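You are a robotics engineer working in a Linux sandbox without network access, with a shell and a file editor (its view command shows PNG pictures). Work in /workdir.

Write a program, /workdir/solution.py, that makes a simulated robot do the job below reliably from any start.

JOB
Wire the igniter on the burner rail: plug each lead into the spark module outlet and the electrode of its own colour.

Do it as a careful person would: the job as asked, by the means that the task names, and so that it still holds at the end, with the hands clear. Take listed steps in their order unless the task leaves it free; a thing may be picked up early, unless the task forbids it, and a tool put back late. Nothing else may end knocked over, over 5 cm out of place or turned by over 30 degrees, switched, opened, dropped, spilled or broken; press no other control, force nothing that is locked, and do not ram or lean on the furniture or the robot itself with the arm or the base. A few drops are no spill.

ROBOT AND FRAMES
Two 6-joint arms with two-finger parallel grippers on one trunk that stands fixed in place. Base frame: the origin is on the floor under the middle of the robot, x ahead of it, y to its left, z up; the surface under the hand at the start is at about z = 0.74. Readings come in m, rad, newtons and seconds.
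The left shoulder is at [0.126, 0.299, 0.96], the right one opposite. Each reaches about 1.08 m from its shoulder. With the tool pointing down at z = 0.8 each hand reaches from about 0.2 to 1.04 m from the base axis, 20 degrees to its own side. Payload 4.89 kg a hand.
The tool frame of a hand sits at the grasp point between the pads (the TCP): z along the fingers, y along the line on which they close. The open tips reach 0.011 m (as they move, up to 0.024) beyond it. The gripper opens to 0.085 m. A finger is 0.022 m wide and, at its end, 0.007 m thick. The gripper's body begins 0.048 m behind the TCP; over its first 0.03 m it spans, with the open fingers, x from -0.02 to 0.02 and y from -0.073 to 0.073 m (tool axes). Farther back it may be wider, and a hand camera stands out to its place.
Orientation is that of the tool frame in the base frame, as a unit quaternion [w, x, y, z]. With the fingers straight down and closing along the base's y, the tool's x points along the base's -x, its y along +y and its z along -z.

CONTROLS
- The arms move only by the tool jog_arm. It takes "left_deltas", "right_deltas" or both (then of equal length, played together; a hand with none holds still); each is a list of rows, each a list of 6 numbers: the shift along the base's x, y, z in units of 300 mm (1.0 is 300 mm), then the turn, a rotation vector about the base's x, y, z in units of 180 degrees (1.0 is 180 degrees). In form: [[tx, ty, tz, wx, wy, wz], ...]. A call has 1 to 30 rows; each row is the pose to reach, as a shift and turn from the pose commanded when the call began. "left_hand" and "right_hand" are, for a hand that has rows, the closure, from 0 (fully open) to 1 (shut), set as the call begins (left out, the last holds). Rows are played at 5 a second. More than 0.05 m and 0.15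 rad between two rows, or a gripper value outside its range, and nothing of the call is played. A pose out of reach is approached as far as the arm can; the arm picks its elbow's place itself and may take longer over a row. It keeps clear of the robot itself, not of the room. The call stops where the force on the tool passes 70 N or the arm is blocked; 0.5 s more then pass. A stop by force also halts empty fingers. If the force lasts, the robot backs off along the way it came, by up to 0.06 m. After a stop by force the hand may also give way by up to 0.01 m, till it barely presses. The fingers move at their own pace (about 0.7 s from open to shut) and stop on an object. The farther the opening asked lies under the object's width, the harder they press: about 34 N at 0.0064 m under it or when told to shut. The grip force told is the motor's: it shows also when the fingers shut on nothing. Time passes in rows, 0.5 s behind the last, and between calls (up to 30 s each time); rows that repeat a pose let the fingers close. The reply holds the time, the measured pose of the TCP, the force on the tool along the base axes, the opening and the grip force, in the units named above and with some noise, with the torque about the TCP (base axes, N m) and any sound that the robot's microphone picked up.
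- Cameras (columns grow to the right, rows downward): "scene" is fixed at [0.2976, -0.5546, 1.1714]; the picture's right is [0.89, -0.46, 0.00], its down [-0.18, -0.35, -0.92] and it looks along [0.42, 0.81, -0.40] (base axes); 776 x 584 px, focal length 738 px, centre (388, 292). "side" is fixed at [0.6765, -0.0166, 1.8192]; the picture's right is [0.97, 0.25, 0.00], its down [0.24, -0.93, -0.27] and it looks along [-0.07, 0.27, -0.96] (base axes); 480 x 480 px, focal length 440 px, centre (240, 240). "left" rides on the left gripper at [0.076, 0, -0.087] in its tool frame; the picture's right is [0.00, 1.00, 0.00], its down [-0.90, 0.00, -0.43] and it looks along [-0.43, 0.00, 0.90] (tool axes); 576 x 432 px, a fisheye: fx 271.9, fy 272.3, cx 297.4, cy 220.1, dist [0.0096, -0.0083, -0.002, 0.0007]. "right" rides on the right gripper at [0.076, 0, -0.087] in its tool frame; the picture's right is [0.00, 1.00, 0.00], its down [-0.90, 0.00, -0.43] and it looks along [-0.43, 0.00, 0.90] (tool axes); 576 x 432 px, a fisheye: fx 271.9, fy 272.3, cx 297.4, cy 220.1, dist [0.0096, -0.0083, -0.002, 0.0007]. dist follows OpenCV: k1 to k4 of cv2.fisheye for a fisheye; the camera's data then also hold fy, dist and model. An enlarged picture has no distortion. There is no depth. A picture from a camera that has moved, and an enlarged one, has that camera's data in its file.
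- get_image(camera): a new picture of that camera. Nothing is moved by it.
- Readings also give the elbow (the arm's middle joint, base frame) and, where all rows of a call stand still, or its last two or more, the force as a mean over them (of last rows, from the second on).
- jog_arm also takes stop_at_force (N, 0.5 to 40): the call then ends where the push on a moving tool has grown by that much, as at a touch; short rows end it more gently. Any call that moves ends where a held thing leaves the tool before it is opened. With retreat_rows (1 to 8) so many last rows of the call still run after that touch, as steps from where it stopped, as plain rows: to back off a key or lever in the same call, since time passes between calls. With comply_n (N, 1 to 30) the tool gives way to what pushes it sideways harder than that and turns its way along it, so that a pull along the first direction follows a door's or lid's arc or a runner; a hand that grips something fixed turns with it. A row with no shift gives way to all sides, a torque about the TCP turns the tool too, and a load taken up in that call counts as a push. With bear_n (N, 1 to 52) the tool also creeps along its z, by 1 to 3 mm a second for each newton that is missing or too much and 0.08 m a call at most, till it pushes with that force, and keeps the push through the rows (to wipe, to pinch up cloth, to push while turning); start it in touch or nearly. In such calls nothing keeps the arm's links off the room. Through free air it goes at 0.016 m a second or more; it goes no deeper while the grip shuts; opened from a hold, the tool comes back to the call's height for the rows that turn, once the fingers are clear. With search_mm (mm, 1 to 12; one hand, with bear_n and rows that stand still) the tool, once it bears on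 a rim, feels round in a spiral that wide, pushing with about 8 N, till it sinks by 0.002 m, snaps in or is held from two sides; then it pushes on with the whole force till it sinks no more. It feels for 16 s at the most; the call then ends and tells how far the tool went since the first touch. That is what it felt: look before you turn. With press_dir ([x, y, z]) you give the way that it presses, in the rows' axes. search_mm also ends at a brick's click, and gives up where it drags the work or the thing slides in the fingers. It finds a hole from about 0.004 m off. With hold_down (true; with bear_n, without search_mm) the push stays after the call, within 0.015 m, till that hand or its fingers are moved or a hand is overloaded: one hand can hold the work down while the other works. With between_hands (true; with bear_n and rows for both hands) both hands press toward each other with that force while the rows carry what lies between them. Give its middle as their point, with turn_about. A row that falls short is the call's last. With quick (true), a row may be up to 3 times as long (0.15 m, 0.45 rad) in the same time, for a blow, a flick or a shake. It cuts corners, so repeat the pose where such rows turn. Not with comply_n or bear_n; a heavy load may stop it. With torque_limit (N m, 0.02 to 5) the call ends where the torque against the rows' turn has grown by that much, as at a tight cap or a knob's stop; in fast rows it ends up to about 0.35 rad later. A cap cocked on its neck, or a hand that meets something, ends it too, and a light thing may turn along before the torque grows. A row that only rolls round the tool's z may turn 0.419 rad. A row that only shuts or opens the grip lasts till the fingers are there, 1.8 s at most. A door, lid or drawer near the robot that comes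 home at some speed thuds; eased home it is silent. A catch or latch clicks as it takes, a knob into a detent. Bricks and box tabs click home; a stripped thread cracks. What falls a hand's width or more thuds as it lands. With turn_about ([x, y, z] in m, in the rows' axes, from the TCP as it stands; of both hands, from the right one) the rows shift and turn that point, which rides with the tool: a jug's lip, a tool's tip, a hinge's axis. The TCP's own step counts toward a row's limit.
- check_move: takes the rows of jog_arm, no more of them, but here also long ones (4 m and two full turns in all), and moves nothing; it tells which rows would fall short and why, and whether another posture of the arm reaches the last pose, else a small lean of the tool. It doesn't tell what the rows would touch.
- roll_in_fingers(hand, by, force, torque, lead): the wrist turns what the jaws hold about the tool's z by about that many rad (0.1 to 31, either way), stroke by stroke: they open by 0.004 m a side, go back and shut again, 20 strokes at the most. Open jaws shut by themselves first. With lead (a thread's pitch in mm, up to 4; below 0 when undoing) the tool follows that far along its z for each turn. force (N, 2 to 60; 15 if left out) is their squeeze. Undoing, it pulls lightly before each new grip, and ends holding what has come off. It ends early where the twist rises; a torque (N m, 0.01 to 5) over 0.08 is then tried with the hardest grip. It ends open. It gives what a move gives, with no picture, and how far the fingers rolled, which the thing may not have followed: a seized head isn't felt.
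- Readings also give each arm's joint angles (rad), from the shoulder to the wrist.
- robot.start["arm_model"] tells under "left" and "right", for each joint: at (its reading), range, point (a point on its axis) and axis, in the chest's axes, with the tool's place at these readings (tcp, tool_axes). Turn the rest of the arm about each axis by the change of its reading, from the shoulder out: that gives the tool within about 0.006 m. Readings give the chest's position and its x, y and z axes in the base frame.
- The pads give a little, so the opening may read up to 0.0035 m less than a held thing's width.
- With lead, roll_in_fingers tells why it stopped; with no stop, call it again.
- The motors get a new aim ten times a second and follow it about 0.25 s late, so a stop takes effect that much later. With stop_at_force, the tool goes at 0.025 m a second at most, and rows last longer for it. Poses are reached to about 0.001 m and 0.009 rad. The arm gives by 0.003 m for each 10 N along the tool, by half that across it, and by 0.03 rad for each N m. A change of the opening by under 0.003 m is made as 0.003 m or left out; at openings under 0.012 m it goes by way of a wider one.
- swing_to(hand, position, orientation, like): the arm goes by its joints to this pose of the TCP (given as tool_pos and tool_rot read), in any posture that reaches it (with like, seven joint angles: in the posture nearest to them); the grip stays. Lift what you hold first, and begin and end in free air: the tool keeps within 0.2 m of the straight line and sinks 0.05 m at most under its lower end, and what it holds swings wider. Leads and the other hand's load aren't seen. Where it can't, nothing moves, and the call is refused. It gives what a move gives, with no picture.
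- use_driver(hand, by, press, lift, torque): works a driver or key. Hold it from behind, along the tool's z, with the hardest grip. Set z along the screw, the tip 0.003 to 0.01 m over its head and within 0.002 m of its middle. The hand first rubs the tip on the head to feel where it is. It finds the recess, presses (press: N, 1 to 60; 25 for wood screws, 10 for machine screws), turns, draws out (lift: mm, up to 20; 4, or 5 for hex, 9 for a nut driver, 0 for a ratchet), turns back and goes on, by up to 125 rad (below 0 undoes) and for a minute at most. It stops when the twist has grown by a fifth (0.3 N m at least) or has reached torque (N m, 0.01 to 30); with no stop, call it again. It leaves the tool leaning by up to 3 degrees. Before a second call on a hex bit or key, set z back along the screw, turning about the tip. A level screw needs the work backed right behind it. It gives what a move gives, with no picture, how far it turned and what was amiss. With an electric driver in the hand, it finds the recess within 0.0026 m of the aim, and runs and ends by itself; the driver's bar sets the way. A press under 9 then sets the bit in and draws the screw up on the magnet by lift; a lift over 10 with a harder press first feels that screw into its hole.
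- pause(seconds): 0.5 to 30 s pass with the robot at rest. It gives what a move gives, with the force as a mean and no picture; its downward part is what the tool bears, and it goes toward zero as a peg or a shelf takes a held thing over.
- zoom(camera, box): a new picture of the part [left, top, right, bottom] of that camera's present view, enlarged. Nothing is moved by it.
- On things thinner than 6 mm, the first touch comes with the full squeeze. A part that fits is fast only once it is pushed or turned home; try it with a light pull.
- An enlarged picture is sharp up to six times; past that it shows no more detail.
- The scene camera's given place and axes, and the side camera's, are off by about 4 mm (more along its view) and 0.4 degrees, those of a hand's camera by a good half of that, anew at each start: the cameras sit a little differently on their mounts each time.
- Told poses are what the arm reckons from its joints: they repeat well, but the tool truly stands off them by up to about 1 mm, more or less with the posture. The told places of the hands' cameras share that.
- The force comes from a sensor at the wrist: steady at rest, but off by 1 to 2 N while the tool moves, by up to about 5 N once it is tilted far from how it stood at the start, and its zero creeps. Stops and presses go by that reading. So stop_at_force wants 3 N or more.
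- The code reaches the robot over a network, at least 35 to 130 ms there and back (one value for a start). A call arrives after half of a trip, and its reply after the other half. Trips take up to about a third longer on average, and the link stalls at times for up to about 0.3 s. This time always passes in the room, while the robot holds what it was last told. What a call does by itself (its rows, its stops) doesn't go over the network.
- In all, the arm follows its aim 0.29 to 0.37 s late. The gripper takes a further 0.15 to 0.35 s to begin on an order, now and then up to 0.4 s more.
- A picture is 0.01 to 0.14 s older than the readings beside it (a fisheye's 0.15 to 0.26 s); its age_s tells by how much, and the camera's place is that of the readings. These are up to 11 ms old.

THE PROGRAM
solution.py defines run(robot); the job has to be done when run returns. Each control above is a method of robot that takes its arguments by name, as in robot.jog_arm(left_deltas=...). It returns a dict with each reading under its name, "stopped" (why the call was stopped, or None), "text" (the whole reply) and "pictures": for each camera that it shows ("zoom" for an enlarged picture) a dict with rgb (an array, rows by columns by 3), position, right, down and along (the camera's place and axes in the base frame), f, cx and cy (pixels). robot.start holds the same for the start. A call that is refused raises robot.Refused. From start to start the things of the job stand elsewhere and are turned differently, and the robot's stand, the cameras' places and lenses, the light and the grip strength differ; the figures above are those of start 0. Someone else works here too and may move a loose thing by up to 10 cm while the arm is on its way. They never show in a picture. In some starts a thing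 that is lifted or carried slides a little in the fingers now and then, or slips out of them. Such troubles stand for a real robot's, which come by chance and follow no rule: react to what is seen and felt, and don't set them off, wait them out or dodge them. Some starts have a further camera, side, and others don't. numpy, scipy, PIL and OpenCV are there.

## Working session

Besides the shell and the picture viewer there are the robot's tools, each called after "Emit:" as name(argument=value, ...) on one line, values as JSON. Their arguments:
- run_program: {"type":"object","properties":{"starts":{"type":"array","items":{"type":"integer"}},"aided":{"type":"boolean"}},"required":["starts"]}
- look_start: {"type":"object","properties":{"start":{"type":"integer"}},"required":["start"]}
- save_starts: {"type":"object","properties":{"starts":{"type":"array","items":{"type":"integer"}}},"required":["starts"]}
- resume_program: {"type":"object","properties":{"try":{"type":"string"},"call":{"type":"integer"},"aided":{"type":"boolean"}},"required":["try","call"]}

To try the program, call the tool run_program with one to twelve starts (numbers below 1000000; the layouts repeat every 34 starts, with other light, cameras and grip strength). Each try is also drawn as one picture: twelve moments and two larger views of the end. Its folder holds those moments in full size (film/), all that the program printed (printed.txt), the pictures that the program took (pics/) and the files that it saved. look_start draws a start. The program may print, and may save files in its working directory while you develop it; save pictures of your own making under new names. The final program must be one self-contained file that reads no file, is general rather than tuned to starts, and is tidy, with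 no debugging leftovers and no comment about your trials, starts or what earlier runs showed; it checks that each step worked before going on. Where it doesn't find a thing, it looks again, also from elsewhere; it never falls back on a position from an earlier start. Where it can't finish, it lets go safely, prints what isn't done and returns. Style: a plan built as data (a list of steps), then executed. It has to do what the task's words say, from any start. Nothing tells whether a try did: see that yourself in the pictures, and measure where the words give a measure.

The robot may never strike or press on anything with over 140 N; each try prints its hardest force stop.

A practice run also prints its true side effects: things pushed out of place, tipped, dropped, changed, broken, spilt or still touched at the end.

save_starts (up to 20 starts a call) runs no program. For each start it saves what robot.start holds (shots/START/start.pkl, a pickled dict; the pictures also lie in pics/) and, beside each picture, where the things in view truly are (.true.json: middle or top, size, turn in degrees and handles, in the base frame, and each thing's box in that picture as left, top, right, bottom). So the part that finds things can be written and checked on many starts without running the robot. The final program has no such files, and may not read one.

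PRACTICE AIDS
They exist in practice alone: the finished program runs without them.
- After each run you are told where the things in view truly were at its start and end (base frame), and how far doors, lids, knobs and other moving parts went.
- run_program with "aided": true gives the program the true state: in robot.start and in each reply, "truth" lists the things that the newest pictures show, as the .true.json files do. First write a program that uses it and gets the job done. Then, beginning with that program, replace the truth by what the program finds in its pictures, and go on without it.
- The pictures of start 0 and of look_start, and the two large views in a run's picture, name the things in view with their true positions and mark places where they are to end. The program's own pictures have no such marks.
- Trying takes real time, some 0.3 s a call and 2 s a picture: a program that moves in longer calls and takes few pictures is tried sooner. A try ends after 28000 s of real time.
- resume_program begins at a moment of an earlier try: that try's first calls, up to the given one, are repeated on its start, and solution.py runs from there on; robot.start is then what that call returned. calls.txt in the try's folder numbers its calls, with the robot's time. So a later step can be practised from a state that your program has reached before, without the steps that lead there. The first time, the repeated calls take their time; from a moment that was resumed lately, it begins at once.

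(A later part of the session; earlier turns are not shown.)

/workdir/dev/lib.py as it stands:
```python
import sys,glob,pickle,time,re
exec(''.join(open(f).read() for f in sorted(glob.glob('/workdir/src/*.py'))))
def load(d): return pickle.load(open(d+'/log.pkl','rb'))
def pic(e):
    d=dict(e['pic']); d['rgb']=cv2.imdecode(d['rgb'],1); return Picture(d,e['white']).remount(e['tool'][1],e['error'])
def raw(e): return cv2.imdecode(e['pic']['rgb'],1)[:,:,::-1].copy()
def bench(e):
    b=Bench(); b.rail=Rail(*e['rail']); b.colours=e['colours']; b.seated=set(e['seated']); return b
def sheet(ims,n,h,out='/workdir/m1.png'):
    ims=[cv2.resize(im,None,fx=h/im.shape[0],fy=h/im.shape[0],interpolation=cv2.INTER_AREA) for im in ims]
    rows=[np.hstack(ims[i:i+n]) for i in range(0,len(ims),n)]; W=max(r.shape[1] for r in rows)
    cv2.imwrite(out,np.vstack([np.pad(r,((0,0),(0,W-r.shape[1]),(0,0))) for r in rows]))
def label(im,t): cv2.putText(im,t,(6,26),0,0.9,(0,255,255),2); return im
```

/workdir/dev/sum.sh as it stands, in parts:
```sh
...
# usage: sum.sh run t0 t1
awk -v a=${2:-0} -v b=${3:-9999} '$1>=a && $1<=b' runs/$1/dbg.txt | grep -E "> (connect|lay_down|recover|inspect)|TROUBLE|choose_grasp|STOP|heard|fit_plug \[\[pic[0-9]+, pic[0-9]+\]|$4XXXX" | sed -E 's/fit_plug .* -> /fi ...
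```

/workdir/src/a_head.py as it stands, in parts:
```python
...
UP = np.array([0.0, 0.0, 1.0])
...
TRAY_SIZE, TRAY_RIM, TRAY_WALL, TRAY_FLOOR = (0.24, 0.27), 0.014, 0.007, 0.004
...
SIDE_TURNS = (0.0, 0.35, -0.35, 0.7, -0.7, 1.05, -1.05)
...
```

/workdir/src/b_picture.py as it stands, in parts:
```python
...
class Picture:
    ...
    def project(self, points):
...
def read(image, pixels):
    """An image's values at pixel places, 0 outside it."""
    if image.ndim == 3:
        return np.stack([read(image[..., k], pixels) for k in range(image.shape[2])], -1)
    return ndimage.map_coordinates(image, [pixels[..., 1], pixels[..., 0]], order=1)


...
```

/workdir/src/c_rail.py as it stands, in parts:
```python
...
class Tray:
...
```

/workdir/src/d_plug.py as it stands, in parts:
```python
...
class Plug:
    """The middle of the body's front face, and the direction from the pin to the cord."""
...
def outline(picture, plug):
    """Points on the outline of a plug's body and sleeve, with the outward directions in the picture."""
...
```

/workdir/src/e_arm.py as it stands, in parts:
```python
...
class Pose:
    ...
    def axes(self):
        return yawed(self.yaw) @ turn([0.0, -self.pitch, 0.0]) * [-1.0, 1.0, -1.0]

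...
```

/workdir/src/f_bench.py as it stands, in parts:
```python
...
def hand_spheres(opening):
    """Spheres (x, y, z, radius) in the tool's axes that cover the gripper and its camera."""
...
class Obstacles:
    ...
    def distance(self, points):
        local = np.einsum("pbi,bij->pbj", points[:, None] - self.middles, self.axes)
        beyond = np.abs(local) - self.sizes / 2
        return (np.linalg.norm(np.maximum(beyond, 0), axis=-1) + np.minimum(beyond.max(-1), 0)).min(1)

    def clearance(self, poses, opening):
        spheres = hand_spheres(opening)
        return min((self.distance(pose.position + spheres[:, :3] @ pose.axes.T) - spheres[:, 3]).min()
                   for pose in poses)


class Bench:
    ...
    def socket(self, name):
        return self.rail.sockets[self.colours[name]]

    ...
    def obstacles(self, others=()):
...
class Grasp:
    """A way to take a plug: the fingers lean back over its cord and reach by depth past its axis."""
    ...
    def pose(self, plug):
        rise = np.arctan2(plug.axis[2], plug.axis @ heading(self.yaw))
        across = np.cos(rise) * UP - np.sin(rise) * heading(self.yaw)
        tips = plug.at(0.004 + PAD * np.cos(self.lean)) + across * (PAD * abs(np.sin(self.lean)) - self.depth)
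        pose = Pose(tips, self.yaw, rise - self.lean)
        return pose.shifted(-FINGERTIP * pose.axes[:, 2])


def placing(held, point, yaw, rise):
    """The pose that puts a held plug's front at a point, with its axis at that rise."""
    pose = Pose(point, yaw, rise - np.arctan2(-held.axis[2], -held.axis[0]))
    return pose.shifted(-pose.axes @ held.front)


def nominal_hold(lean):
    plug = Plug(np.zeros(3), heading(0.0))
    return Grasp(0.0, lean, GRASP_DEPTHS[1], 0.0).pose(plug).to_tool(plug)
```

```bash
cd /workdir; tail -1 runs/010_start11/dbg.txt; cat > dev/v1.py <<'E'
exec(open('/workdir/dev/lib.py').read())
L=load('/workdir/runs/'+sys.argv[1])
idx=[int(a) for a in sys.argv[3:]]
sheet([label(raw(L[i]),'%d t%.0f'%(i,L[i]['t'])) for i in idx],int(sys.argv[2]),int(1500/int(sys.argv[2])*0.75))
E
python - <<'E'
exec(open('/workdir/dev/lib.py').read())
L=load('/workdir/runs/010_start11')
for i,e in enumerate(L):
    if 395<e['t']<600: print(i,round(e['t']),e['tag'])
print(L[-1]['rail'])
E
```

```text
 902.9 END table [[0.4052, -0.224], [1.02, 0.988]] trays [([0.7267, 0.7468, 0.7396], 13), ([0.7505, 0.0655, 0.7396], 13)] order ['blue', 'yellow', 'red', 'green'] sockets {('red', 'outlet'): [0.6184, 0.4199, 0.7921], ('green', 'outlet'): [0.6214, 0.4538, 0.7921], ('blue', 'outlet'): [0.6154, 0.386, 0.7921], ('yellow', 'outlet'): [0.6123, 0.3522, 0.7921], ('red', 'electrode'): [0.6988, 0.5101, 0.7921], ('green', 'electrode'): [0.6852, 0.3587, 0.7921], ('blue', 'electrode'): [0.6784, 0.283, 0.7921], ('yellow', 'electrode'): [0.692, 0.4344, 0.7921]}
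49 402 overview 
50 402 overview 
51 407 measure green
52 411 measure green
53 427 overview 
54 427 overview 
55 431 measure green
56 435 measure green
57 451 overview 
58 451 overview 
59 455 measure green
60 459 measure green
61 490 overview 
62 490 overview 
63 490 overview 
64 493 overview 
65 493 overview 
66 496 measure green
67 502 measure green
68 533 overview 
69 533 overview 
70 536 measure green
71 541 measure green
72 570 overview 
73 570 overview 
74 572 measure green
75 576 measure green
(array([0.68161684, 0.39716181, 0.7921308 ]), np.float64(-0.0894763991342153))
```

View /workdir/runs/010_start11/film.png

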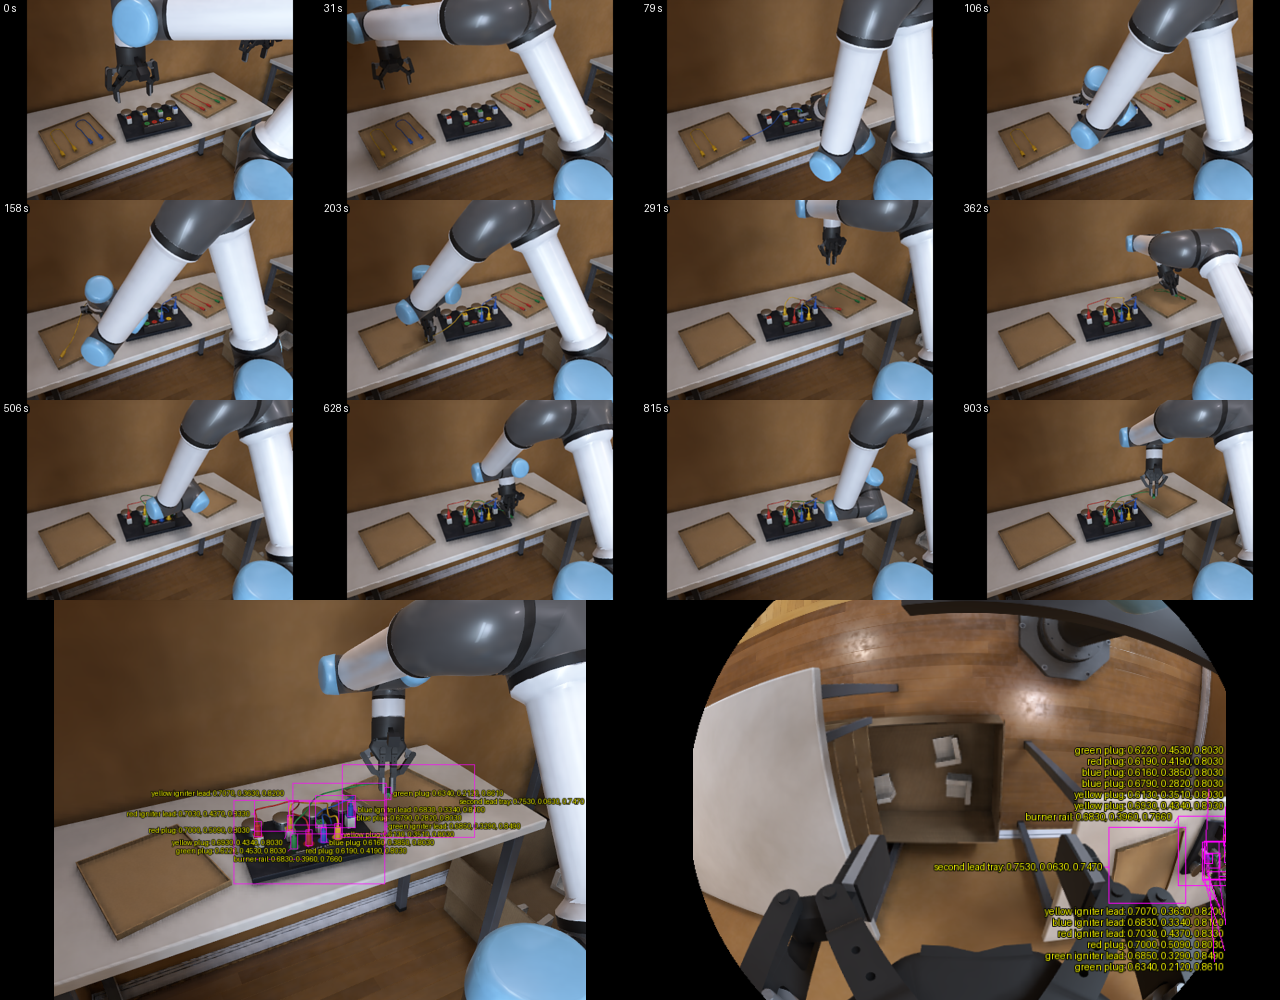

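```bash
cd /workdir; python dev/v1.py 010_start11 3 49 51 52 65 68 71
```

```text
(no output)
```

View /workdir/m1.png

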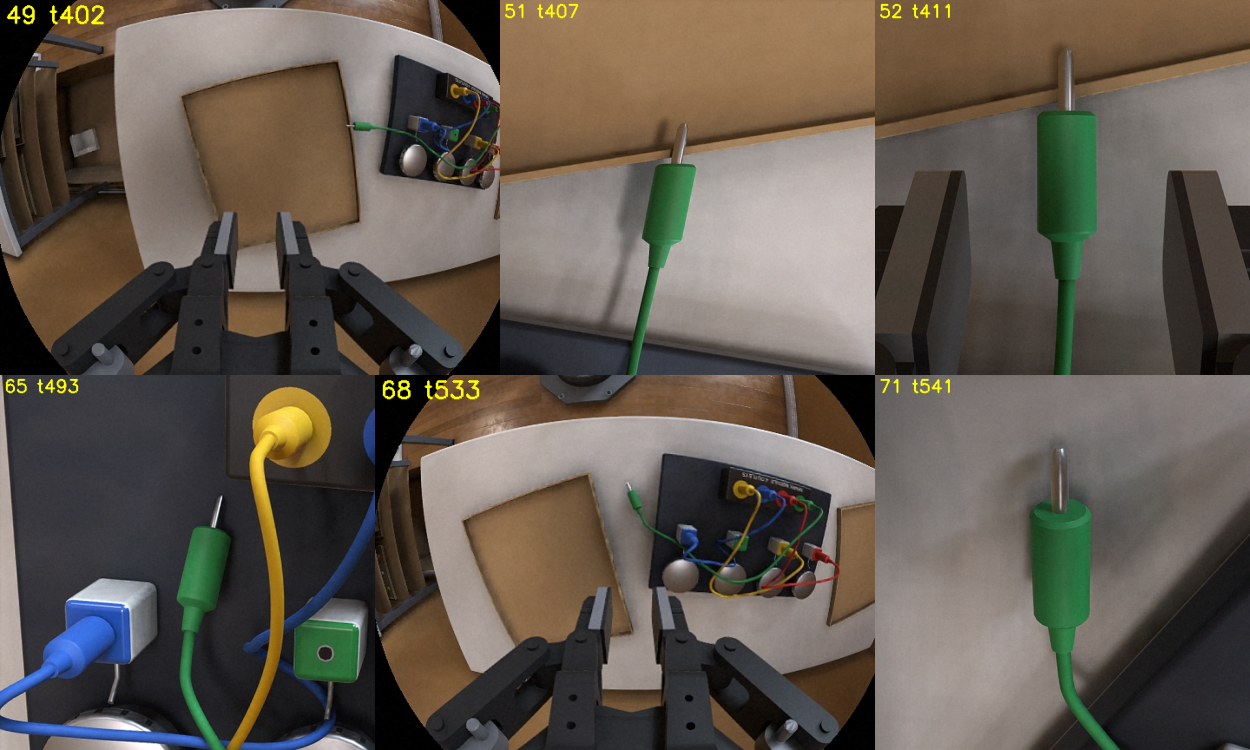

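```bash
cd /workdir; awk '$1>=410 && $1<=494' runs/010_start11/dbg.txt | grep -v -E "fit_plug|best_plug" | cut -c1-210 | sed -n '1,8p;24,60p'; cat > dev/t_way.py <<'E'
exec(open('/workdir/dev/lib.py').read())
L=load('/workdir/runs/010_start11')
e=L[52]; b=bench(e)
b.trays=[Tray(np.array([0.7505,0.0655,0.7396]),np.radians(13),np.array(TRAY_SIZE)),Tray(np.array([0.7267,0.7468,0.7396]),np.radians(13),np.array(TRAY_SIZE))]
ob=b.obstacles()
name=('green','electrode')
print('yaw ',np.round(np.degrees(SIDE_TURNS)))
for lean in (60,55,50,45,40,35,30,25,20,10):
    print(lean,[round(1000*ob.clearance([placing(nominal_hold(np.radians(lean)),b.socket(name),b.rail.yaw+y,np.pi/2)],0.022)) for y in SIDE_TURNS])
plug=Plug(np.zeros(3),np.array([np.cos(np.radians(92))*np.cos(.07),np.sin(np.radians(92))*np.cos(.07),np.sin(.07)])); plug.front=np.array([0.6932,0.1877,0.7566])-0.011*plug.axis
for lean in (50,45,40,35,30,25,20,10):
    p=Grasp(np.radians(92),np.radians(lean),0.007,0.03).pose(plug); s=hand_spheres(0.03)
    d=ob.distance(p.position+s[:,:3]@p.axes.T)-s[:,3]
    print(lean,p.position.round(4),[(round(1000*d[k],1),s[k].round(3).tolist()) for k in np.argsort(d)[:3]])
E
python dev/t_way.py
```

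```text
 410.8     jog#183 [0.6929, 0.2011, 0.8364] F [0.5, -0.1, 1.0] gap 0.0295 0.0 {} 
 410.8    likeness pic52 green 1.00
 410.8    choose_grasp [Plug(c=[0.6932, 0.1877, 0.7566] yaw=92 rise=4.1), [green, electrode]] -> Grasp(yaw=92 lean=30 d=0.0070 o=0.030) 
 412.0     jog#185 [0.6927, 0.2011, 0.8268] F [0.8, -0.5, 0.6] gap 0.0295 0.1 {} 
 414.9     jog#186 [0.6936, 0.201, 0.7806] F [0.5, -0.4, 1.1] gap 0.0295 0.1 {'stop_at_force': 4} STOP row 6 (left hand): force
 414.9   ! take TROUBLE the fingers met something above the plug
 414.9 > recover [green] call 186
 414.9 > let_go [[0.0, 0.0, 0.03]] call 186
 439.4 > let_go [[0.0, 0.0, 0.03]] call 199
 440.3     jog#200 [0.6923, 0.2005, 0.7793] F [0.5, -0.1, 2.5] gap 0.0216 0.0 {} 
 442.2     jog#201 [0.6916, 0.2, 0.8088] F [0.1, -0.3, -0.7] gap 0.0216 0.1 {'stop_at_force': 6} 
 442.2 > take [[green, electrode], [Grasp(yaw=92 lean=30 d=0.0070 o=0.030), Grasp(yaw=92 lean=30 d=0.0070 o=0.022)]] call 201
 442.2 > overview [[0.6933, 0.1906, 0.7506], 0.340] call 201
 447.0     jog#202 [0.6917, 0.2001, 0.9088] F [0.1, 0.0, 0.0] gap 0.0216 0.0 {'stop_at_force': 8} 
 450.7 > measure [green, Plug(c=[0.693, 0.1872, 0.7558] yaw=92 rise=5.2), pic58] call 205
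 455.2    choose_grasp [Plug(c=[0.6929, 0.1874, 0.756] yaw=92 rise=4.0), [green, electrode]] -> Grasp(yaw=92 lean=10 d=0.0070 o=0.030) 
 457.5     jog#208 [0.6922, 0.1938, 0.9089] F [0.4, 0.3, 0.1] gap 0.0295 0.0 {} 
 459.0     jog#209 [0.6927, 0.1937, 0.8342] F [-0.4, -0.2, 0.4] gap 0.0295 0.0 {} 
 459.0    likeness pic60 green 0.98
 459.0    choose_grasp [Plug(c=[0.6931, 0.1875, 0.7563] yaw=92 rise=3.9), [green, electrode]] -> Grasp(yaw=92 lean=10 d=0.0070 o=0.030) 
 460.3     jog#211 [0.6931, 0.1935, 0.8244] F [0.4, 0.6, 0.0] gap 0.0295 0.1 {} 
 463.1     jog#212 [0.6926, 0.1937, 0.7748] F [0.0, -0.3, 0.5] gap 0.0295 0.1 {'stop_at_force': 4} 
 464.6     jog#213 [0.6926, 0.1937, 0.7748] F [0.2, 0.1, 1.1] gap 0.0127 42.2 {} 
 464.6 > plug_in [[green, electrode]] call 213
 464.6    plug_in  -> False 
 464.6 > lay_down [green] call 213
 468.0     jog#215 [0.6896, 0.1943, 0.8242] F [-0.2, -0.2, -0.8] gap 0.0127 42.5 {'stop_at_force': 8} 
 471.5     jog#216 [0.6774, 0.1957, 0.8788] F [-0.4, 0.0, -0.4] gap 0.0127 42.0 {'stop_at_force': 8} 
 474.1     jog#217 [0.6423, 0.1993, 0.8692] F [-0.2, -0.4, 0.2] gap 0.0127 42.1 {'stop_at_force': 8} 
 479.3     jog#218 [0.6428, 0.1993, 0.765] F [-0.6, 0.3, 0.8] gap 0.0127 41.5 {'stop_at_force': 4} STOP row 6 (left hand): force
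 479.3 > let_go [[0.0, 0.0, 0.05]] call 218
 480.7     jog#219 [0.6428, 0.1993, 0.7651] F [-0.5, -0.3, 0.4] gap 0.0224 0.0 {} 
 483.4     jog#220 [0.6425, 0.2, 0.8148] F [0.2, -0.2, -0.1] gap 0.0224 0.1 {'stop_at_force': 6} 
 483.4 > take [[green, electrode], [Grasp(yaw=92 lean=30 d=0.0070 o=0.030), Grasp(yaw=92 lean=30 d=0.0070 o=0.022), Grasp(yaw=92 lean=10 d=0.0070 o=0.030)]] call 220
 483.4 > overview [[0.6373, 0.1998, 0.7468], 0.340] call 220
 487.9     jog#221 [0.6425, 0.1996, 0.9102] F [-0.5, -0.4, -0.2] gap 0.0224 0.1 {'stop_at_force': 8} 
 489.6 > overview [[0.6119, 0.4034, 0.7521], 0.340] call 225
 493.0     jog#226 [0.6518, 0.4031, 0.9963] F [-0.4, -0.5, 0.3] gap 0.0224 0.0 {} heard: thud
 493.0 > measure [green, Plug(c=[0.6589, 0.3161, 0.7721] yaw=-17 rise=6.2), pic65] call 228
yaw  [  0.  20. -20.  40. -40.  60. -60.]
60 [6, 7, 7, 8, 8, 8, 8]
55 [5, 7, 7, 8, 8, 7, 7]
50 [5, 6, 6, 7, 6, 7, 4]
45 [2, 1, 3, 3, 3, 5, 5]
40 [-3, -4, -2, -1, -1, 0, 0]
35 [-8, -9, -6, -5, -6, -3, -3]
30 [-13, -14, -11, -8, -14, -7, -8]
25 [-17, -19, -14, -12, -16, -12, -15]
20 [-19, -20, -22, -16, -22, -15, -24]
10 [-20, -21, -26, -34, -34, -30, -35]
50 [0.6926 0.2047 0.7745] [(np.float64(-28.7), [0.0, 0.0, -0.105, 0.043]), (np.float64(-8.8), [0.0, 0.02, -0.075, 0.028]), (np.float64(-1.0), [-0.01, -0.021, 0.022, 0.002])]
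45 [0.6926 0.204  0.7753] [(np.float64(-21.5), [0.0, 0.0, -0.105, 0.043]), (np.float64(-3.4), [0.0, 0.02, -0.075, 0.028]), (np.float64(0.2), [-0.01, -0.021, 0.022, 0.002])]
40 [0.6927 0.203  0.7759] [(np.float64(-13.3), [0.0, 0.0, -0.105, 0.043]), (np.float64(1.1), [-0.003, -0.021, 0.022, 0.002]), (np.float64(1.1), [-0.003, -0.016, 0.022, 0.002])]
35 [0.6927 0.2019 0.7764] [(np.float64(-4.5), [0.0, 0.0, -0.105, 0.043]), (np.float64(0.7), [-0.003, -0.021, 0.022, 0.002]), (np.float64(0.7), [-0.003, -0.016, 0.022, 0.002])]
30 [0.6927 0.2007 0.7766] [(np.float64(0.2), [-0.003, -0.021, 0.022, 0.002]), (np.float64(0.2), [-0.003, -0.016, 0.022, 0.002]), (np.float64(2.8), [0.003, -0.021, 0.022, 0.002])]
25 [0.6928 0.1993 0.7766] [(np.float64(-0.3), [-0.003, -0.021, 0.022, 0.002]), (np.float64(-0.3), [-0.003, -0.016, 0.022, 0.002]), (np.float64(1.8), [0.003, -0.021, 0.022, 0.002])]
20 [0.6928 0.1978 0.7764] [(np.float64(-0.9), [-0.003, -0.021, 0.022, 0.002]), (np.float64(-0.7), [-0.003, -0.016, 0.022, 0.002]), (np.float64(0.8), [0.003, -0.021, 0.022, 0.002])]
10 [0.693  0.1943 0.7754] [(np.float64(-1.5), [0.003, -0.016, 0.022, 0.002]), (np.float64(-1.5), [0.003, -0.021, 0.022, 0.002]), (np.float64(-1.4), [-0.003, -0.021, 0.022, 0.002])]
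```

```bash
cd /workdir; python - <<'E'
exec(open('/workdir/dev/lib.py').read())
for s in (0,2,11,27):
    L=load('/workdir/runs/010_start%d'%s); last={}
    for i,e in enumerate(L):
        for t in e['truth']:
            if 'tray' in t['name'] or 'rail' in t['name']:
                v=np.r_[t['centre'],t['yaw']/1000]
                if t['name'] not in last or np.abs(v-last[t['name']]).max()>0.002:
                    print(s,i,round(e['t']),e['tag'],t['name'],t['centre'],t['yaw']); last[t['name']]=v
E
cat runs/010_start2/printed.txt | tail -20; tail -1 runs/010_start2/dbg.txt | cut -c1-250
```

```text
0 0 8 overview  burner rail [0.726, 0.288, 0.766] -80.0
0 1 11 rail_views  first lead tray [0.775, 0.626, 0.747] -100.0
0 1 11 rail_views  second lead tray [0.668, -0.056, 0.747] -90.0
0 47 371 aim [green, outlet] second lead tray [0.667, -0.061, 0.747] -89.0
2 0 8 overview  burner rail [0.687, 0.377, 0.766] -91.0
2 1 10 overview [0.700, 0.300, 0.792] second lead tray [0.745, 0.042, 0.747] -84.0
2 2 13 rail_views  first lead tray [0.791, 0.729, 0.747] -68.0
2 28 169 overview  first lead tray [0.793, 0.727, 0.747] -69.0
2 94 496 overview  second lead tray [0.755, 0.066, 0.747] -74.0
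2 98 525 overview  second lead tray [0.761, 0.082, 0.747] -68.0
2 114 611 overview  second lead tray [0.764, 0.084, 0.747] -69.0
11 0 8 overview  burner rail [0.683, 0.396, 0.766] -95.0
11 1 11 rail_views  second lead tray [0.753, 0.065, 0.747] -77.0
11 1 11 rail_views  first lead tray [0.723, 0.746, 0.747] -77.0
11 47 382 aim [green, outlet] second lead tray [0.753, 0.063, 0.747] -77.0
27 0 6 overview  burner rail [0.707, 0.405, 0.766] -92.0
27 1 9 overview [0.700, 0.300, 0.792] second lead tray [0.809, 0.054, 0.747] -71.0
27 2 12 rail_views  first lead tray [0.709, 0.737, 0.747] -92.0
    try: out=f(*a,**k)
             ~^^^^^^^^
  File "solution.py", line 1054, in connect
    if self.plug_in(name):
       ~~~~~~~~~~~~^^^^^^
  File "solution.py", line 1149, in g
    try: out=f(*a,**k)
             ~^^^^^^^^
  File "solution.py", line 1006, in plug_in
    snapped = arm.press(force, search)
  File "solution.py", line 597, in press
    self.jog(np.zeros((11, 6)), bear_n=force, search_mm=search, press_dir=[0, 0, -1])
    ~~~~~~~~^^^^^^^^^^^^^^^^^^^^^^^^^^^^^^^^^^^^^^^^^^^^^^^^^^^^^^^^^^^^^^^^^^^^^^^^^
  File "solution.py", line 572, in jog
    self.reply = self.robot.jog_arm(**{f"{self.side}_deltas": np.array(rows).tolist()}, **options)
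                 ~~~~~~~~~~~~~~~~~~^^^^^^^^^^^^^^^^^^^^^^^^^^^^^^^^^^^^^^^^^^^^^^^^^^^^^^^^^^^^^^^
  File "solution.py", line 1137, in call
    if _S['t']>900: raise SystemError('development time limit')
                    ^^^^^^^^^^^^^^^^^^^^^^^^^^^^^^^^^^^^^^^^^^^
SystemError: development time limit
 912.1 END table [[0.36, -0.268], [1.024, 0.992]] trays [([0.7954, 0.7255, 0.7396], 22), ([0.7663, 0.0865, 0.7396], 21)] order ['blue', 'yellow', 'red', 'green'] sockets {('red', 'outlet'): [0.6228, 0.3954, 0.7921], ('green', 'outlet'): [0.6234, 0.42
```

```bash
cd /workdir; awk '$1>=440 && $1<=612' runs/010_start2/dbg.txt | grep -v -E "best_plug|fit_plug \[\[pic[0-9]+\]|> (overview|measure|take|let_go)|likeness" | sed -E 's/fit_plug .* -> /fit -> /; s/choose_grasp .* -> //' | cut -c1-170 | head -70; python dev/v1.py 010_start2 3 90 92 93 94 97 98
```

```text
 440.9     jog#234 [0.6912, 0.0016, 0.8293] F [1.3, -1.5, 1.2] gap 0.0295 0.0 {} 
 440.9    fit -> [Plug(c=[0.6763, -0.0004, 0.7507] yaw=6 rise=0.5), [1.0, 1.0]] ERR [0.3, -0.4, 0.7] rise_true 0
 440.9    Grasp(yaw=6 lean=35 d=0.0070 o=0.030) 
 442.1     jog#236 [0.6911, 0.0016, 0.8193] F [2.3, -1.7, 1.3] gap 0.0295 0.1 {} 
 444.7     jog#237 [0.6918, 0.002, 0.7691] F [2.0, -1.8, 1.4] gap 0.0295 0.1 {'stop_at_force': 4} 
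 445.9     jog#238 [0.6919, 0.0021, 0.7696] F [2.2, -1.4, 3.2] gap 0.0127 37.8 {} 
 445.9 > plug_in [[green, outlet]] call 238
 449.2     jog#240 [0.6865, 0.0265, 0.8198] F [2.4, -1.6, 1.3] gap 0.0127 38.0 {'stop_at_force': 8} 
 455.8     jog#241 [0.6652, 0.1299, 0.9026] F [-3.5, 2.1, -2.9] gap 0.0127 38.4 {'stop_at_force': 8} STOP row 13 (left hand): force
 455.8   ! plug_in TROUBLE stopped in row 13 (left hand): the force on the tool changed by as much as was asked; the commanded pose now lies on the row's line, as far alo
 455.8 > recover [green] call 241
 455.8 > lay_down [green] call 241
 458.8     jog#243 [0.6656, 0.1277, 0.9525] F [-3.5, 2.3, -2.7] gap 0.0127 37.8 {'stop_at_force': 8} 
 462.4     jog#244 [0.6667, 0.1181, 0.9536] F [1.8, -2.3, 1.1] gap 0.0127 38.1 {'stop_at_force': 8} STOP row 13 (left hand): force
 462.4   ! lay_down TROUBLE stopped in row 13 (left hand): the force on the tool changed by as much as was asked; the commanded pose now lies on the row's line, as far al
 463.6     jog#245 [0.6665, 0.1182, 0.9525] F [2.4, -2.9, 1.0] gap 0.0225 0.0 {} heard: thud
 465.4     jog#246 [0.6662, 0.1179, 0.9824] F [2.1, -1.7, 0.7] gap 0.0225 0.0 {'stop_at_force': 6} 
 470.9    fit -> [Plug(c=[0.6181, 0.0785, 0.7506] yaw=-63 rise=-0.1), [1.0, 0.8369]] ERR [0.1, -0.5, 0.6] rise_true 0
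 470.9    Grasp(yaw=-73 lean=50 d=0.0060 o=0.030) 
 473.8     jog#252 [0.6222, 0.0606, 0.9088] F [0.9, -4.4, 0.8] gap 0.0305 0.0 {} 
 475.4     jog#253 [0.6229, 0.0604, 0.8273] F [1.0, -4.1, 0.4] gap 0.0305 0.2 {} 
 475.4    fit -> [Plug(c=[0.6185, 0.0789, 0.7498] yaw=-63 rise=0.2), [0.844, 1.0]] ERR [0.5, -0.1, -0.2] rise_true 0
 475.4    Grasp(yaw=-73 lean=50 d=0.0050 o=0.030) 
 476.6     jog#255 [0.6234, 0.0611, 0.8174] F [2.2, -4.0, 0.1] gap 0.0305 0.1 {} 
 479.2     jog#256 [0.6233, 0.0612, 0.7679] F [0.3, -4.3, 0.9] gap 0.0305 0.8 {'stop_at_force': 4} 
 484.9     jog#257 [0.6233, 0.0609, 0.7684] F [1.2, -3.6, 3.4] gap 0.0155 38.1 {} 
 484.9   ! take TROUBLE the fingers shut to 0.0155 m, which is not a plug's width
 484.9 > recover [green] call 257
 486.1     jog#258 [0.623, 0.0618, 0.7671] F [1.2, -4.2, 0.1] gap 0.0225 0.0 {} 
 487.9     jog#259 [0.6231, 0.0614, 0.7974] F [1.4, -3.8, -0.1] gap 0.0225 0.1 {'stop_at_force': 6} 
 493.0     jog#260 [0.6229, 0.0614, 0.9089] F [1.0, -3.5, -0.3] gap 0.0225 0.0 {'stop_at_force': 8} 
 499.7    fit -> [Plug(c=[0.6238, 0.0795, 0.7495] yaw=-53 rise=-0.3), [0.8761, 1.0]] ERR [-0.2, 0.5, -0.5] rise_true 0
 499.7    Grasp(yaw=-63 lean=20 d=0.0070 o=0.030) 
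 501.9     jog#266 [0.6284, 0.0691, 0.9078] F [1.2, -1.8, 0.6] gap 0.0305 0.1 {} 
 503.5     jog#267 [0.6293, 0.0695, 0.8274] F [0.8, -1.8, 0.1] gap 0.0305 0.1 {} 
 503.5    fit -> [Plug(c=[0.6242, 0.0798, 0.7503] yaw=-53 rise=-0.6), [1.0, 0.9908]] ERR [0.2, 0.8, 0.3] rise_true 0
 503.5    Grasp(yaw=-63 lean=50 d=0.0050 o=0.030) 
 505.5     jog#269 [0.6316, 0.0636, 0.8179] F [1.8, -3.9, 0.6] gap 0.0305 0.1 {} 
 508.4     jog#270 [0.6316, 0.063, 0.7705] F [2.1, -4.6, 0.4] gap 0.0305 0.1 {'stop_at_force': 4} STOP row 6 (left hand): force
 514.0     jog#271 [0.6323, 0.0625, 0.7716] F [1.3, -4.5, 3.5] gap 0.016 37.4 {} 
 514.0   ! take TROUBLE the fingers shut to 0.0160 m, which is not a plug's width
 514.0 > recover [green] call 271
 515.2     jog#272 [0.6321, 0.0628, 0.7702] F [1.5, -4.1, 0.4] gap 0.0215 0.1 {} 
 517.0     jog#273 [0.6322, 0.0627, 0.8004] F [1.6, -4.3, -0.4] gap 0.0215 0.1 {'stop_at_force': 6} 
 522.0     jog#274 [0.6318, 0.063, 0.9093] F [1.4, -4.3, -0.2] gap 0.0215 0.0 {'stop_at_force': 8} 
 528.4    fit -> [Plug(c=[0.6305, 0.0798, 0.7493] yaw=-47 rise=-0.5), [0.8158, 1.0]] ERR [-0.5, 0.8, -0.7] rise_true 0
 528.4    Grasp(yaw=-56 lean=20 d=0.0070 o=0.030) 
 530.7     jog#280 [0.6376, 0.071, 0.9094] F [0.8, -1.4, 0.6] gap 0.0295 0.1 {} 
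 532.3     jog#281 [0.6377, 0.0704, 0.8281] F [1.1, -1.7, 1.0] gap 0.0295 0.1 {} 
 532.3    fit -> [Plug(c=[0.6309, 0.0802, 0.7502] yaw=-47 rise=-0.5), [1.0, 0.9541]] ERR [-0.1, 1.2, 0.2] rise_true 0
 532.3    Grasp(yaw=-47 lean=45 d=0.0060 o=0.022) 
 534.1     jog#283 [0.6432, 0.0676, 0.8191] F [2.6, -3.6, 1.4] gap 0.0215 0.0 {} 
 536.7     jog#284 [0.6432, 0.0677, 0.7776] F [1.4, -4.4, 2.3] gap 0.0215 0.0 {'stop_at_force': 4} STOP row 6 (left hand): force
 536.7   ! take TROUBLE the fingers met something above the plug
 536.7 > recover [green] call 284
 537.5     jog#285 [0.6431, 0.0677, 0.7777] F [1.5, -4.0, 1.9] gap 0.0215 0.1 {} 
 539.3     jog#286 [0.6433, 0.0675, 0.8074] F [2.2, -3.8, 0.3] gap 0.0215 0.0 {'stop_at_force': 6} 
 544.0     jog#287 [0.6435, 0.0673, 0.9097] F [2.3, -4.4, 0.6] gap 0.0215 0.0 {'stop_at_force': 8} 
 550.0    fit -> [Plug(c=[0.6307, 0.0799, 0.7496] yaw=-46 rise=-0.3), [0.8174, 1.0]] ERR [-0.3, -0.1, -0.4] rise_true 0
 550.0    Grasp(yaw=-46 lean=20 d=0.0060 o=0.030) 
 552.2     jog#293 [0.6388, 0.0715, 0.9091] F [1.5, -1.7, 0.6] gap 0.0295 0.1 {} 
 553.8     jog#294 [0.639, 0.0716, 0.8299] F [1.0, -1.9, 0.7] gap 0.0295 0.2 {} 
 553.8    fit -> [Plug(c=[0.6311, 0.0802, 0.7505] yaw=-46 rise=-0.6), [1.0, 1.0]] ERR [0.1, 0.2, 0.5] rise_true 0
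 553.8    Grasp(yaw=-56 lean=30 d=0.0060 o=0.022) 
 555.2     jog#296 [0.6401, 0.0685, 0.8205] F [1.4, -2.7, -0.3] gap 0.0215 0.1 {} 
 557.9     jog#297 [0.6405, 0.0686, 0.779] F [1.4, -2.5, 1.7] gap 0.0215 0.5 {'stop_at_force': 4} STOP row 6 (left hand): force
 557.9   ! take TROUBLE the fingers met something above the plug
 557.9 > recover [green] call 297
 558.7     jog#298 [0.6404, 0.0686, 0.7792] F [1.4, -2.2, 1.2] gap 0.0215 0.0 {} 
 560.5     jog#299 [0.6402, 0.0685, 0.8092] F [1.6, -2.6, 0.4] gap 0.0215 0.2 {'stop_at_force': 6} 
```

View /workdir/m1.png

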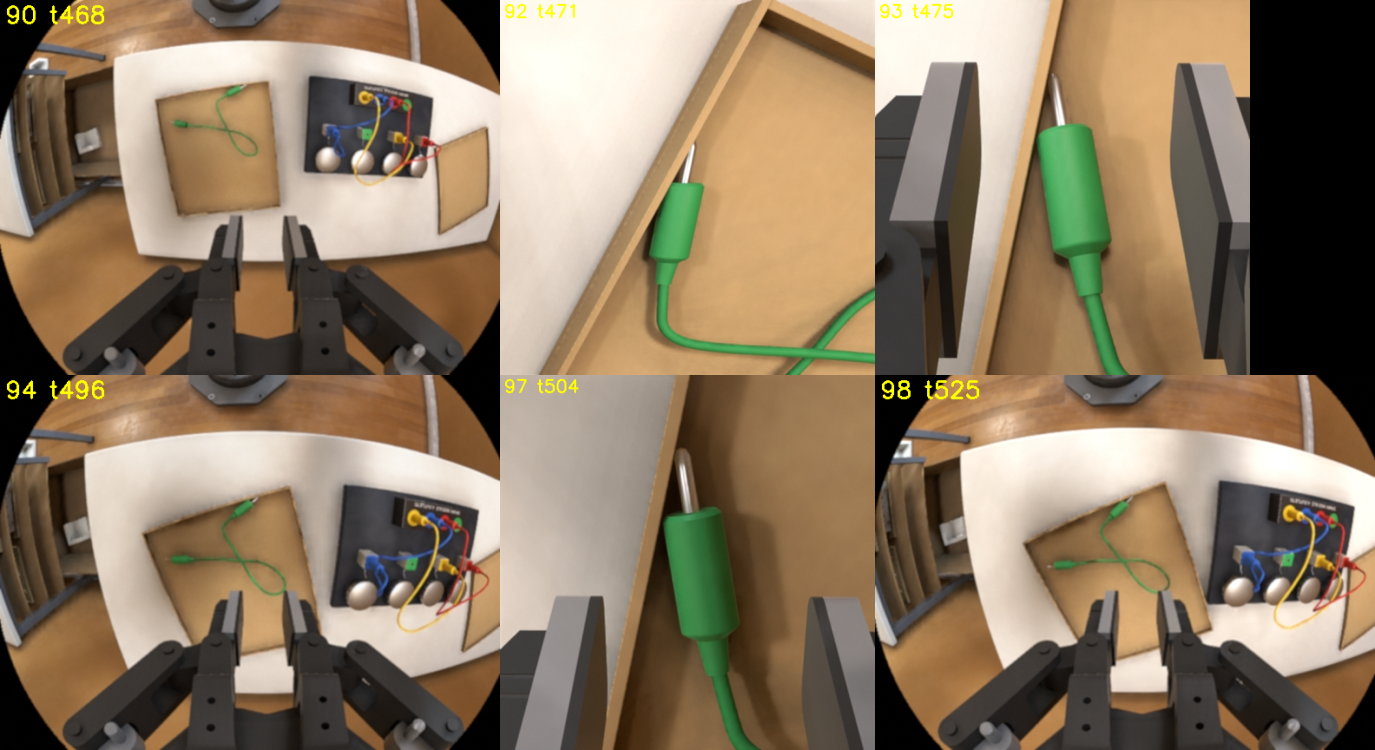

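```bash
cd /workdir; awk '$1>=606 && $1<=669' runs/010_start2/dbg.txt | grep -v -E "best_plug|> (overview|measure|take|let_go)|likeness|holes" | sed -E 's/fit_plug \[\[(pic[0-9, pic]+)\].* -> /fit \1 -> /; s/choose_grasp .* -> //' | cut -c1-190 | head -50; grep -h bear_n runs/010_start{0,27,11}/dbg.txt | sed -E 's/ +jog#[0-9]+//; s/STOP.*//' | cut -c1-150
```

```text
 607.7     jog#326 [0.6423, 0.0663, 0.9095] F [2.2, -4.6, 0.4] gap 0.022 0.0 {'stop_at_force': 8} 
 610.7    fit pic115 -> [Plug(c=[0.6356, 0.0826, 0.7453] yaw=-45 rise=-1.2), [1.0]] ERR [0.6, -0.4, -4.7] rise_true 0
 613.6    fit pic115, pic116 -> [Plug(c=[0.6346, 0.083, 0.7498] yaw=-45 rise=-0.3), [0.886, 1.0]] ERR [-0.4, 0.0, -0.2] rise_true 0
 613.6    Grasp(yaw=-36 lean=45 d=0.0035 o=0.022) 
 616.1     jog#332 [0.6492, 0.0727, 0.9102] F [2.2, -3.6, 0.7] gap 0.022 0.2 {} 
 617.5     jog#333 [0.6491, 0.0728, 0.8305] F [3.1, -3.5, 0.8] gap 0.022 0.1 {} 
 617.5    fit pic116, pic117 -> [Plug(c=[0.6349, 0.0832, 0.7504] yaw=-45 rise=-0.6), [1.0, 1.0]] ERR [-0.1, 0.2, 0.4] rise_true 0
 617.5    Grasp(yaw=-36 lean=40 d=0.0035 o=0.022) 
 618.6     jog#335 [0.649, 0.0733, 0.8218] F [3.0, -3.3, 0.8] gap 0.022 0.1 {} 
 621.2     jog#336 [0.6492, 0.0734, 0.7723] F [2.2, -3.7, 1.4] gap 0.0215 0.2 {'stop_at_force': 4} 
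 622.5     jog#337 [0.6491, 0.0734, 0.7723] F [2.7, -3.4, 0.7] gap 0.0132 37.6 {} 
 622.5 > plug_in [[green, electrode]] call 337
 625.6     jog#339 [0.6509, 0.0883, 0.822] F [2.5, -3.1, 0.4] gap 0.0132 37.5 {'stop_at_force': 8} 
 630.2     jog#340 [0.6595, 0.1471, 0.9034] F [-1.3, -2.3, -1.6] gap 0.0132 38.0 {'stop_at_force': 8} 
 638.2     jog#341 [0.685, 0.3195, 0.8937] F [-1.7, -1.7, -0.5] gap 0.0132 37.4 {'stop_at_force': 8} 
 638.2 > aim [[green, electrode]] call 341
 638.2    aim  -> [0.6937, 0.339, 0.7921] 
 638.2 > check_hold [green] call 342
 638.2    fit pic119 -> [Plug(c=[0.6969, 0.3402, 0.8759] yaw=-24 rise=83.8), [1.0]] ERR [0.9, 1.2, -1.1] rise_true 84
 639.3     jog#344 [0.6821, 0.3176, 0.8937] F [-1.3, -1.5, -1.7] gap 0.0132 37.9 {'stop_at_force': 8} 
 642.1     jog#345 [0.6824, 0.3172, 0.8383] F [-1.1, -2.1, -0.9] gap 0.0132 37.9 {'stop_at_force': 5} 
 648.6     jog#346 [0.681, 0.3157, 0.8227] F [-0.9, -1.5, 0.4] gap 0.0127 37.7 {'bear_n': 20} sank: [-0.0018, -0.0016, -0.0067] | STOP row 11 (left hand): it sank and bears again, or is held
 651.1 > check_hold [green] call 347
 651.1    fit pic120 -> [Plug(c=[0.6952, 0.338, 0.8372] yaw=-22 rise=86.3), [1.0]] ERR [1.2, 1.0, -0.8] rise_true 87
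 652.0     jog#349 [0.681, 0.3179, 0.8538] F [-1.4, -1.6, -1.0] gap 0.0127 37.2 {'stop_at_force': 8} 
 653.3     jog#350 [0.681, 0.3174, 0.8382] F [-1.3, -1.6, -1.6] gap 0.0127 38.1 {'stop_at_force': 5} 
 657.2     jog#351 [0.6803, 0.3163, 0.8218] F [-1.6, -0.7, 1.3] gap 0.0127 37.7 {'bear_n': 24} sank: [-0.0011, -0.0016, -0.0097] | STOP row 11 (left hand): it sank and bears again, or is hel
 659.7 > check_hold [green] call 352
 659.7    fit pic121 -> [Plug(c=[0.6946, 0.3379, 0.836] yaw=-2 rise=86.9), [1.0]] ERR [1.6, 0.9, -1.0] rise_true 87
 660.7     jog#354 [0.6803, 0.3174, 0.8532] F [-1.8, -2.3, -0.9] gap 0.0127 38.0 {'stop_at_force': 8} 
 661.9     jog#355 [0.6807, 0.3178, 0.8377] F [-1.4, -2.1, -0.7] gap 0.0127 37.8 {'stop_at_force': 5} 
 666.0     jog#356 [0.6803, 0.3166, 0.8208] F [-3.9, -1.3, 1.8] gap 0.0127 38.0 {'bear_n': 28} sank: [-0.0007, -0.001, -0.0098] | STOP row 11 (left hand): it sank and bears again, or is held
 668.5   ! plug_in TROUBLE the plug would not snap in
 668.5 > recover [green] call 357
 668.5 > lay_down [green] call 357
  72.1 [0.6446, 0.2558, 0.8178] F [2.1, -0.1, 2.0] gap 0.0129 33.5 {'bear_n': 20} sank: [-0.0011, -0.0006, -0.0111] | heard: snap | 
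 124.4 [0.7351, 0.1746, 0.82] F [1.3, -1.0, 2.2] gap 0.0129 33.8 {'bear_n': 20} sank: [-0.001, -0.0001, -0.0104] | heard: snap | 
 180.5 [0.6515, 0.2228, 0.8198] F [3.5, -0.7, 2.2] gap 0.0129 33.5 {'bear_n': 20} sank: [-0.0012, -0.0007, -0.0108] | heard: snap | 
 225.9 [0.7095, 0.3242, 0.8193] F [2.2, -0.9, 2.6] gap 0.0129 33.5 {'bear_n': 20} sank: [-0.0009, 0.0, -0.0102] | heard: snap | 
 274.2 [0.6396, 0.2898, 0.8187] F [1.4, -1.6, 2.3] gap 0.0129 33.2 {'bear_n': 20} sank: [-0.0009, -0.0006, -0.0106] | heard: snap | 
 326.2 [0.6898, 0.3973, 0.8179] F [2.1, -2.2, 2.7] gap 0.0129 33.8 {'bear_n': 20} sank: [-0.0011, 0.0003, -0.0114] | heard: snap | 
 379.7 [0.631, 0.3227, 0.8204] F [2.8, -2.5, 3.3] gap 0.0129 33.9 {'bear_n': 20} sank: [-0.0013, -0.0001, -0.0068] | 
 389.4 [0.6315, 0.3229, 0.8156] F [3.5, -2.4, 2.5] gap 0.0129 33.5 {'bear_n': 24} sank: [-0.0009, -0.0003, -0.0116] | heard: snap | 
 437.6 [0.7212, 0.2487, 0.8184] F [2.8, -1.7, 3.1] gap 0.0129 34.2 {'bear_n': 20} sank: [-0.0001, -0.0002, -0.0097] | heard: snap | 
  74.3 [0.6207, 0.3904, 0.8185] F [0.3, -1.6, 4.4] gap 0.0129 43.9 {'bear_n': 20} sank: [-0.0012, 0.0, -0.01] | heard: snap | 
 125.4 [0.6902, 0.2912, 0.8178] F [1.1, -0.8, 3.8] gap 0.0129 43.7 {'bear_n': 20} sank: [-0.0006, 0.0, -0.0131] | heard: snap | 
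 181.0 [0.6213, 0.3561, 0.8196] F [0.3, -1.4, 3.9] gap 0.0129 43.9 {'bear_n': 20} sank: [-0.0007, 0.0001, -0.0104] | heard: snap | 
 228.4 [0.6967, 0.4432, 0.8186] F [0.0, -0.5, 3.7] gap 0.0129 43.6 {'bear_n': 20} sank: [-0.0012, -0.0001, -0.0107] | heard: snap | 
 281.4 [0.6215, 0.4241, 0.8188] F [0.0, -0.9, 4.8] gap 0.0129 44.0 {'bear_n': 20} sank: [-0.0015, 0.0, -0.011] | heard: snap | 
 334.4 [0.6981, 0.5194, 0.8207] F [0.0, -2.1, 3.5] gap 0.0129 43.4 {'bear_n': 20} sank: [-0.001, 0.0006, -0.0104] | heard: snap | 
 392.4 [0.621, 0.458, 0.8176] F [0.5, -0.9, 5.1] gap 0.0129 44.3 {'bear_n': 20} sank: [-0.0014, -0.0002, -0.0091] | 
 402.2 [0.6207, 0.458, 0.8127] F [1.5, -1.3, 6.3] gap 0.0129 43.4 {'bear_n': 24} sank: [-0.0009, -0.0003, -0.0141] | heard: snap | 
 504.8 [0.6937, 0.3751, 0.8261] F [0.6, -3.2, 5.2] gap 0.0129 44.2 {'bear_n': 20} sank: [0.0, 0.0011, -0.0057] | 
 514.0 [0.6933, 0.367, 0.8218] F [2.4, -0.8, 5.4] gap 0.0129 44.1 {'bear_n': 24} sank: [0.0002, -0.0005, -0.012] | heard: snap | 
  72.5 [0.5952, 0.3867, 0.8186] F [-0.4, 1.3, 1.3] gap 0.0127 41.9 {'bear_n': 20} sank: [-0.001, 0.0001, -0.01] | heard: snap | 
 124.5 [0.6588, 0.2839, 0.8171] F [0.8, 1.8, -0.5] gap 0.0127 41.6 {'bear_n': 20} sank: [-0.0007, 0.0001, -0.0129] | heard: snap | 
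 179.9 [0.5933, 0.3525, 0.8187] F [0.6, 1.3, 0.3] gap 0.0127 42.0 {'bear_n': 20} sank: [-0.0012, -0.0002, -0.0098] | heard: snap | 
 227.8 [0.6709, 0.4433, 0.8113] F [1.7, 2.6, -0.6] gap 0.0127 41.6 {'bear_n': 20} sank: [-0.0008, 0.0004, -0.0119] | heard: snap | 
 280.7 [0.5992, 0.4206, 0.8193] F [-0.1, 2.7, 0.1] gap 0.0127 41.9 {'bear_n': 20} sank: [-0.0016, 0.0001, -0.0106] | heard: snap | 
 333.4 [0.6746, 0.512, 0.817] F [-0.4, -0.3, 0.1] gap 0.0127 41.7 {'bear_n': 20} sank: [-0.0014, 0.0002, -0.0114] | heard: snap | 
 390.2 [0.6004, 0.4534, 0.8167] F [0.4, 2.9, -0.7] gap 0.0127 41.9 {'bear_n': 20} sank: [-0.0012, -0.0002, -0.0104] | heard: snap | 
```

```bash
cd /workdir; cat > dev/t_insp.py <<'E'
exec(open('/workdir/dev/lib.py').read())
L=load('/workdir/runs/010_start27')
E=L[-3:]; b=bench(E[0]); ims=[]
for name in [('yellow','electrode'),('blue','electrode'),('red','outlet')]:
  for e in E:
    p=pic(e); im=raw(e); s=b.socket(name); c=p.project(s+0.02*UP).astype(int)
    pts,_=outline(p,Plug(s,UP))
    im=cv2.resize(im,None,fx=3,fy=3,interpolation=cv2.INTER_CUBIC)
    for q in p.project(pts): cv2.circle(im,tuple(((q+0.5)*3).astype(int)),1,(255,0,255),-1)
    im=np.pad(im,((200,200),(200,200),(0,0))); c=c*3+200
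    ims.append(im[c[1]-170:c[1]+170,c[0]-170:c[0]+170].copy())
print(raw(E[0]).shape)
sheet(ims,5,300)
E
python dev/t_insp.py
```

```text
(576, 576, 3)
```

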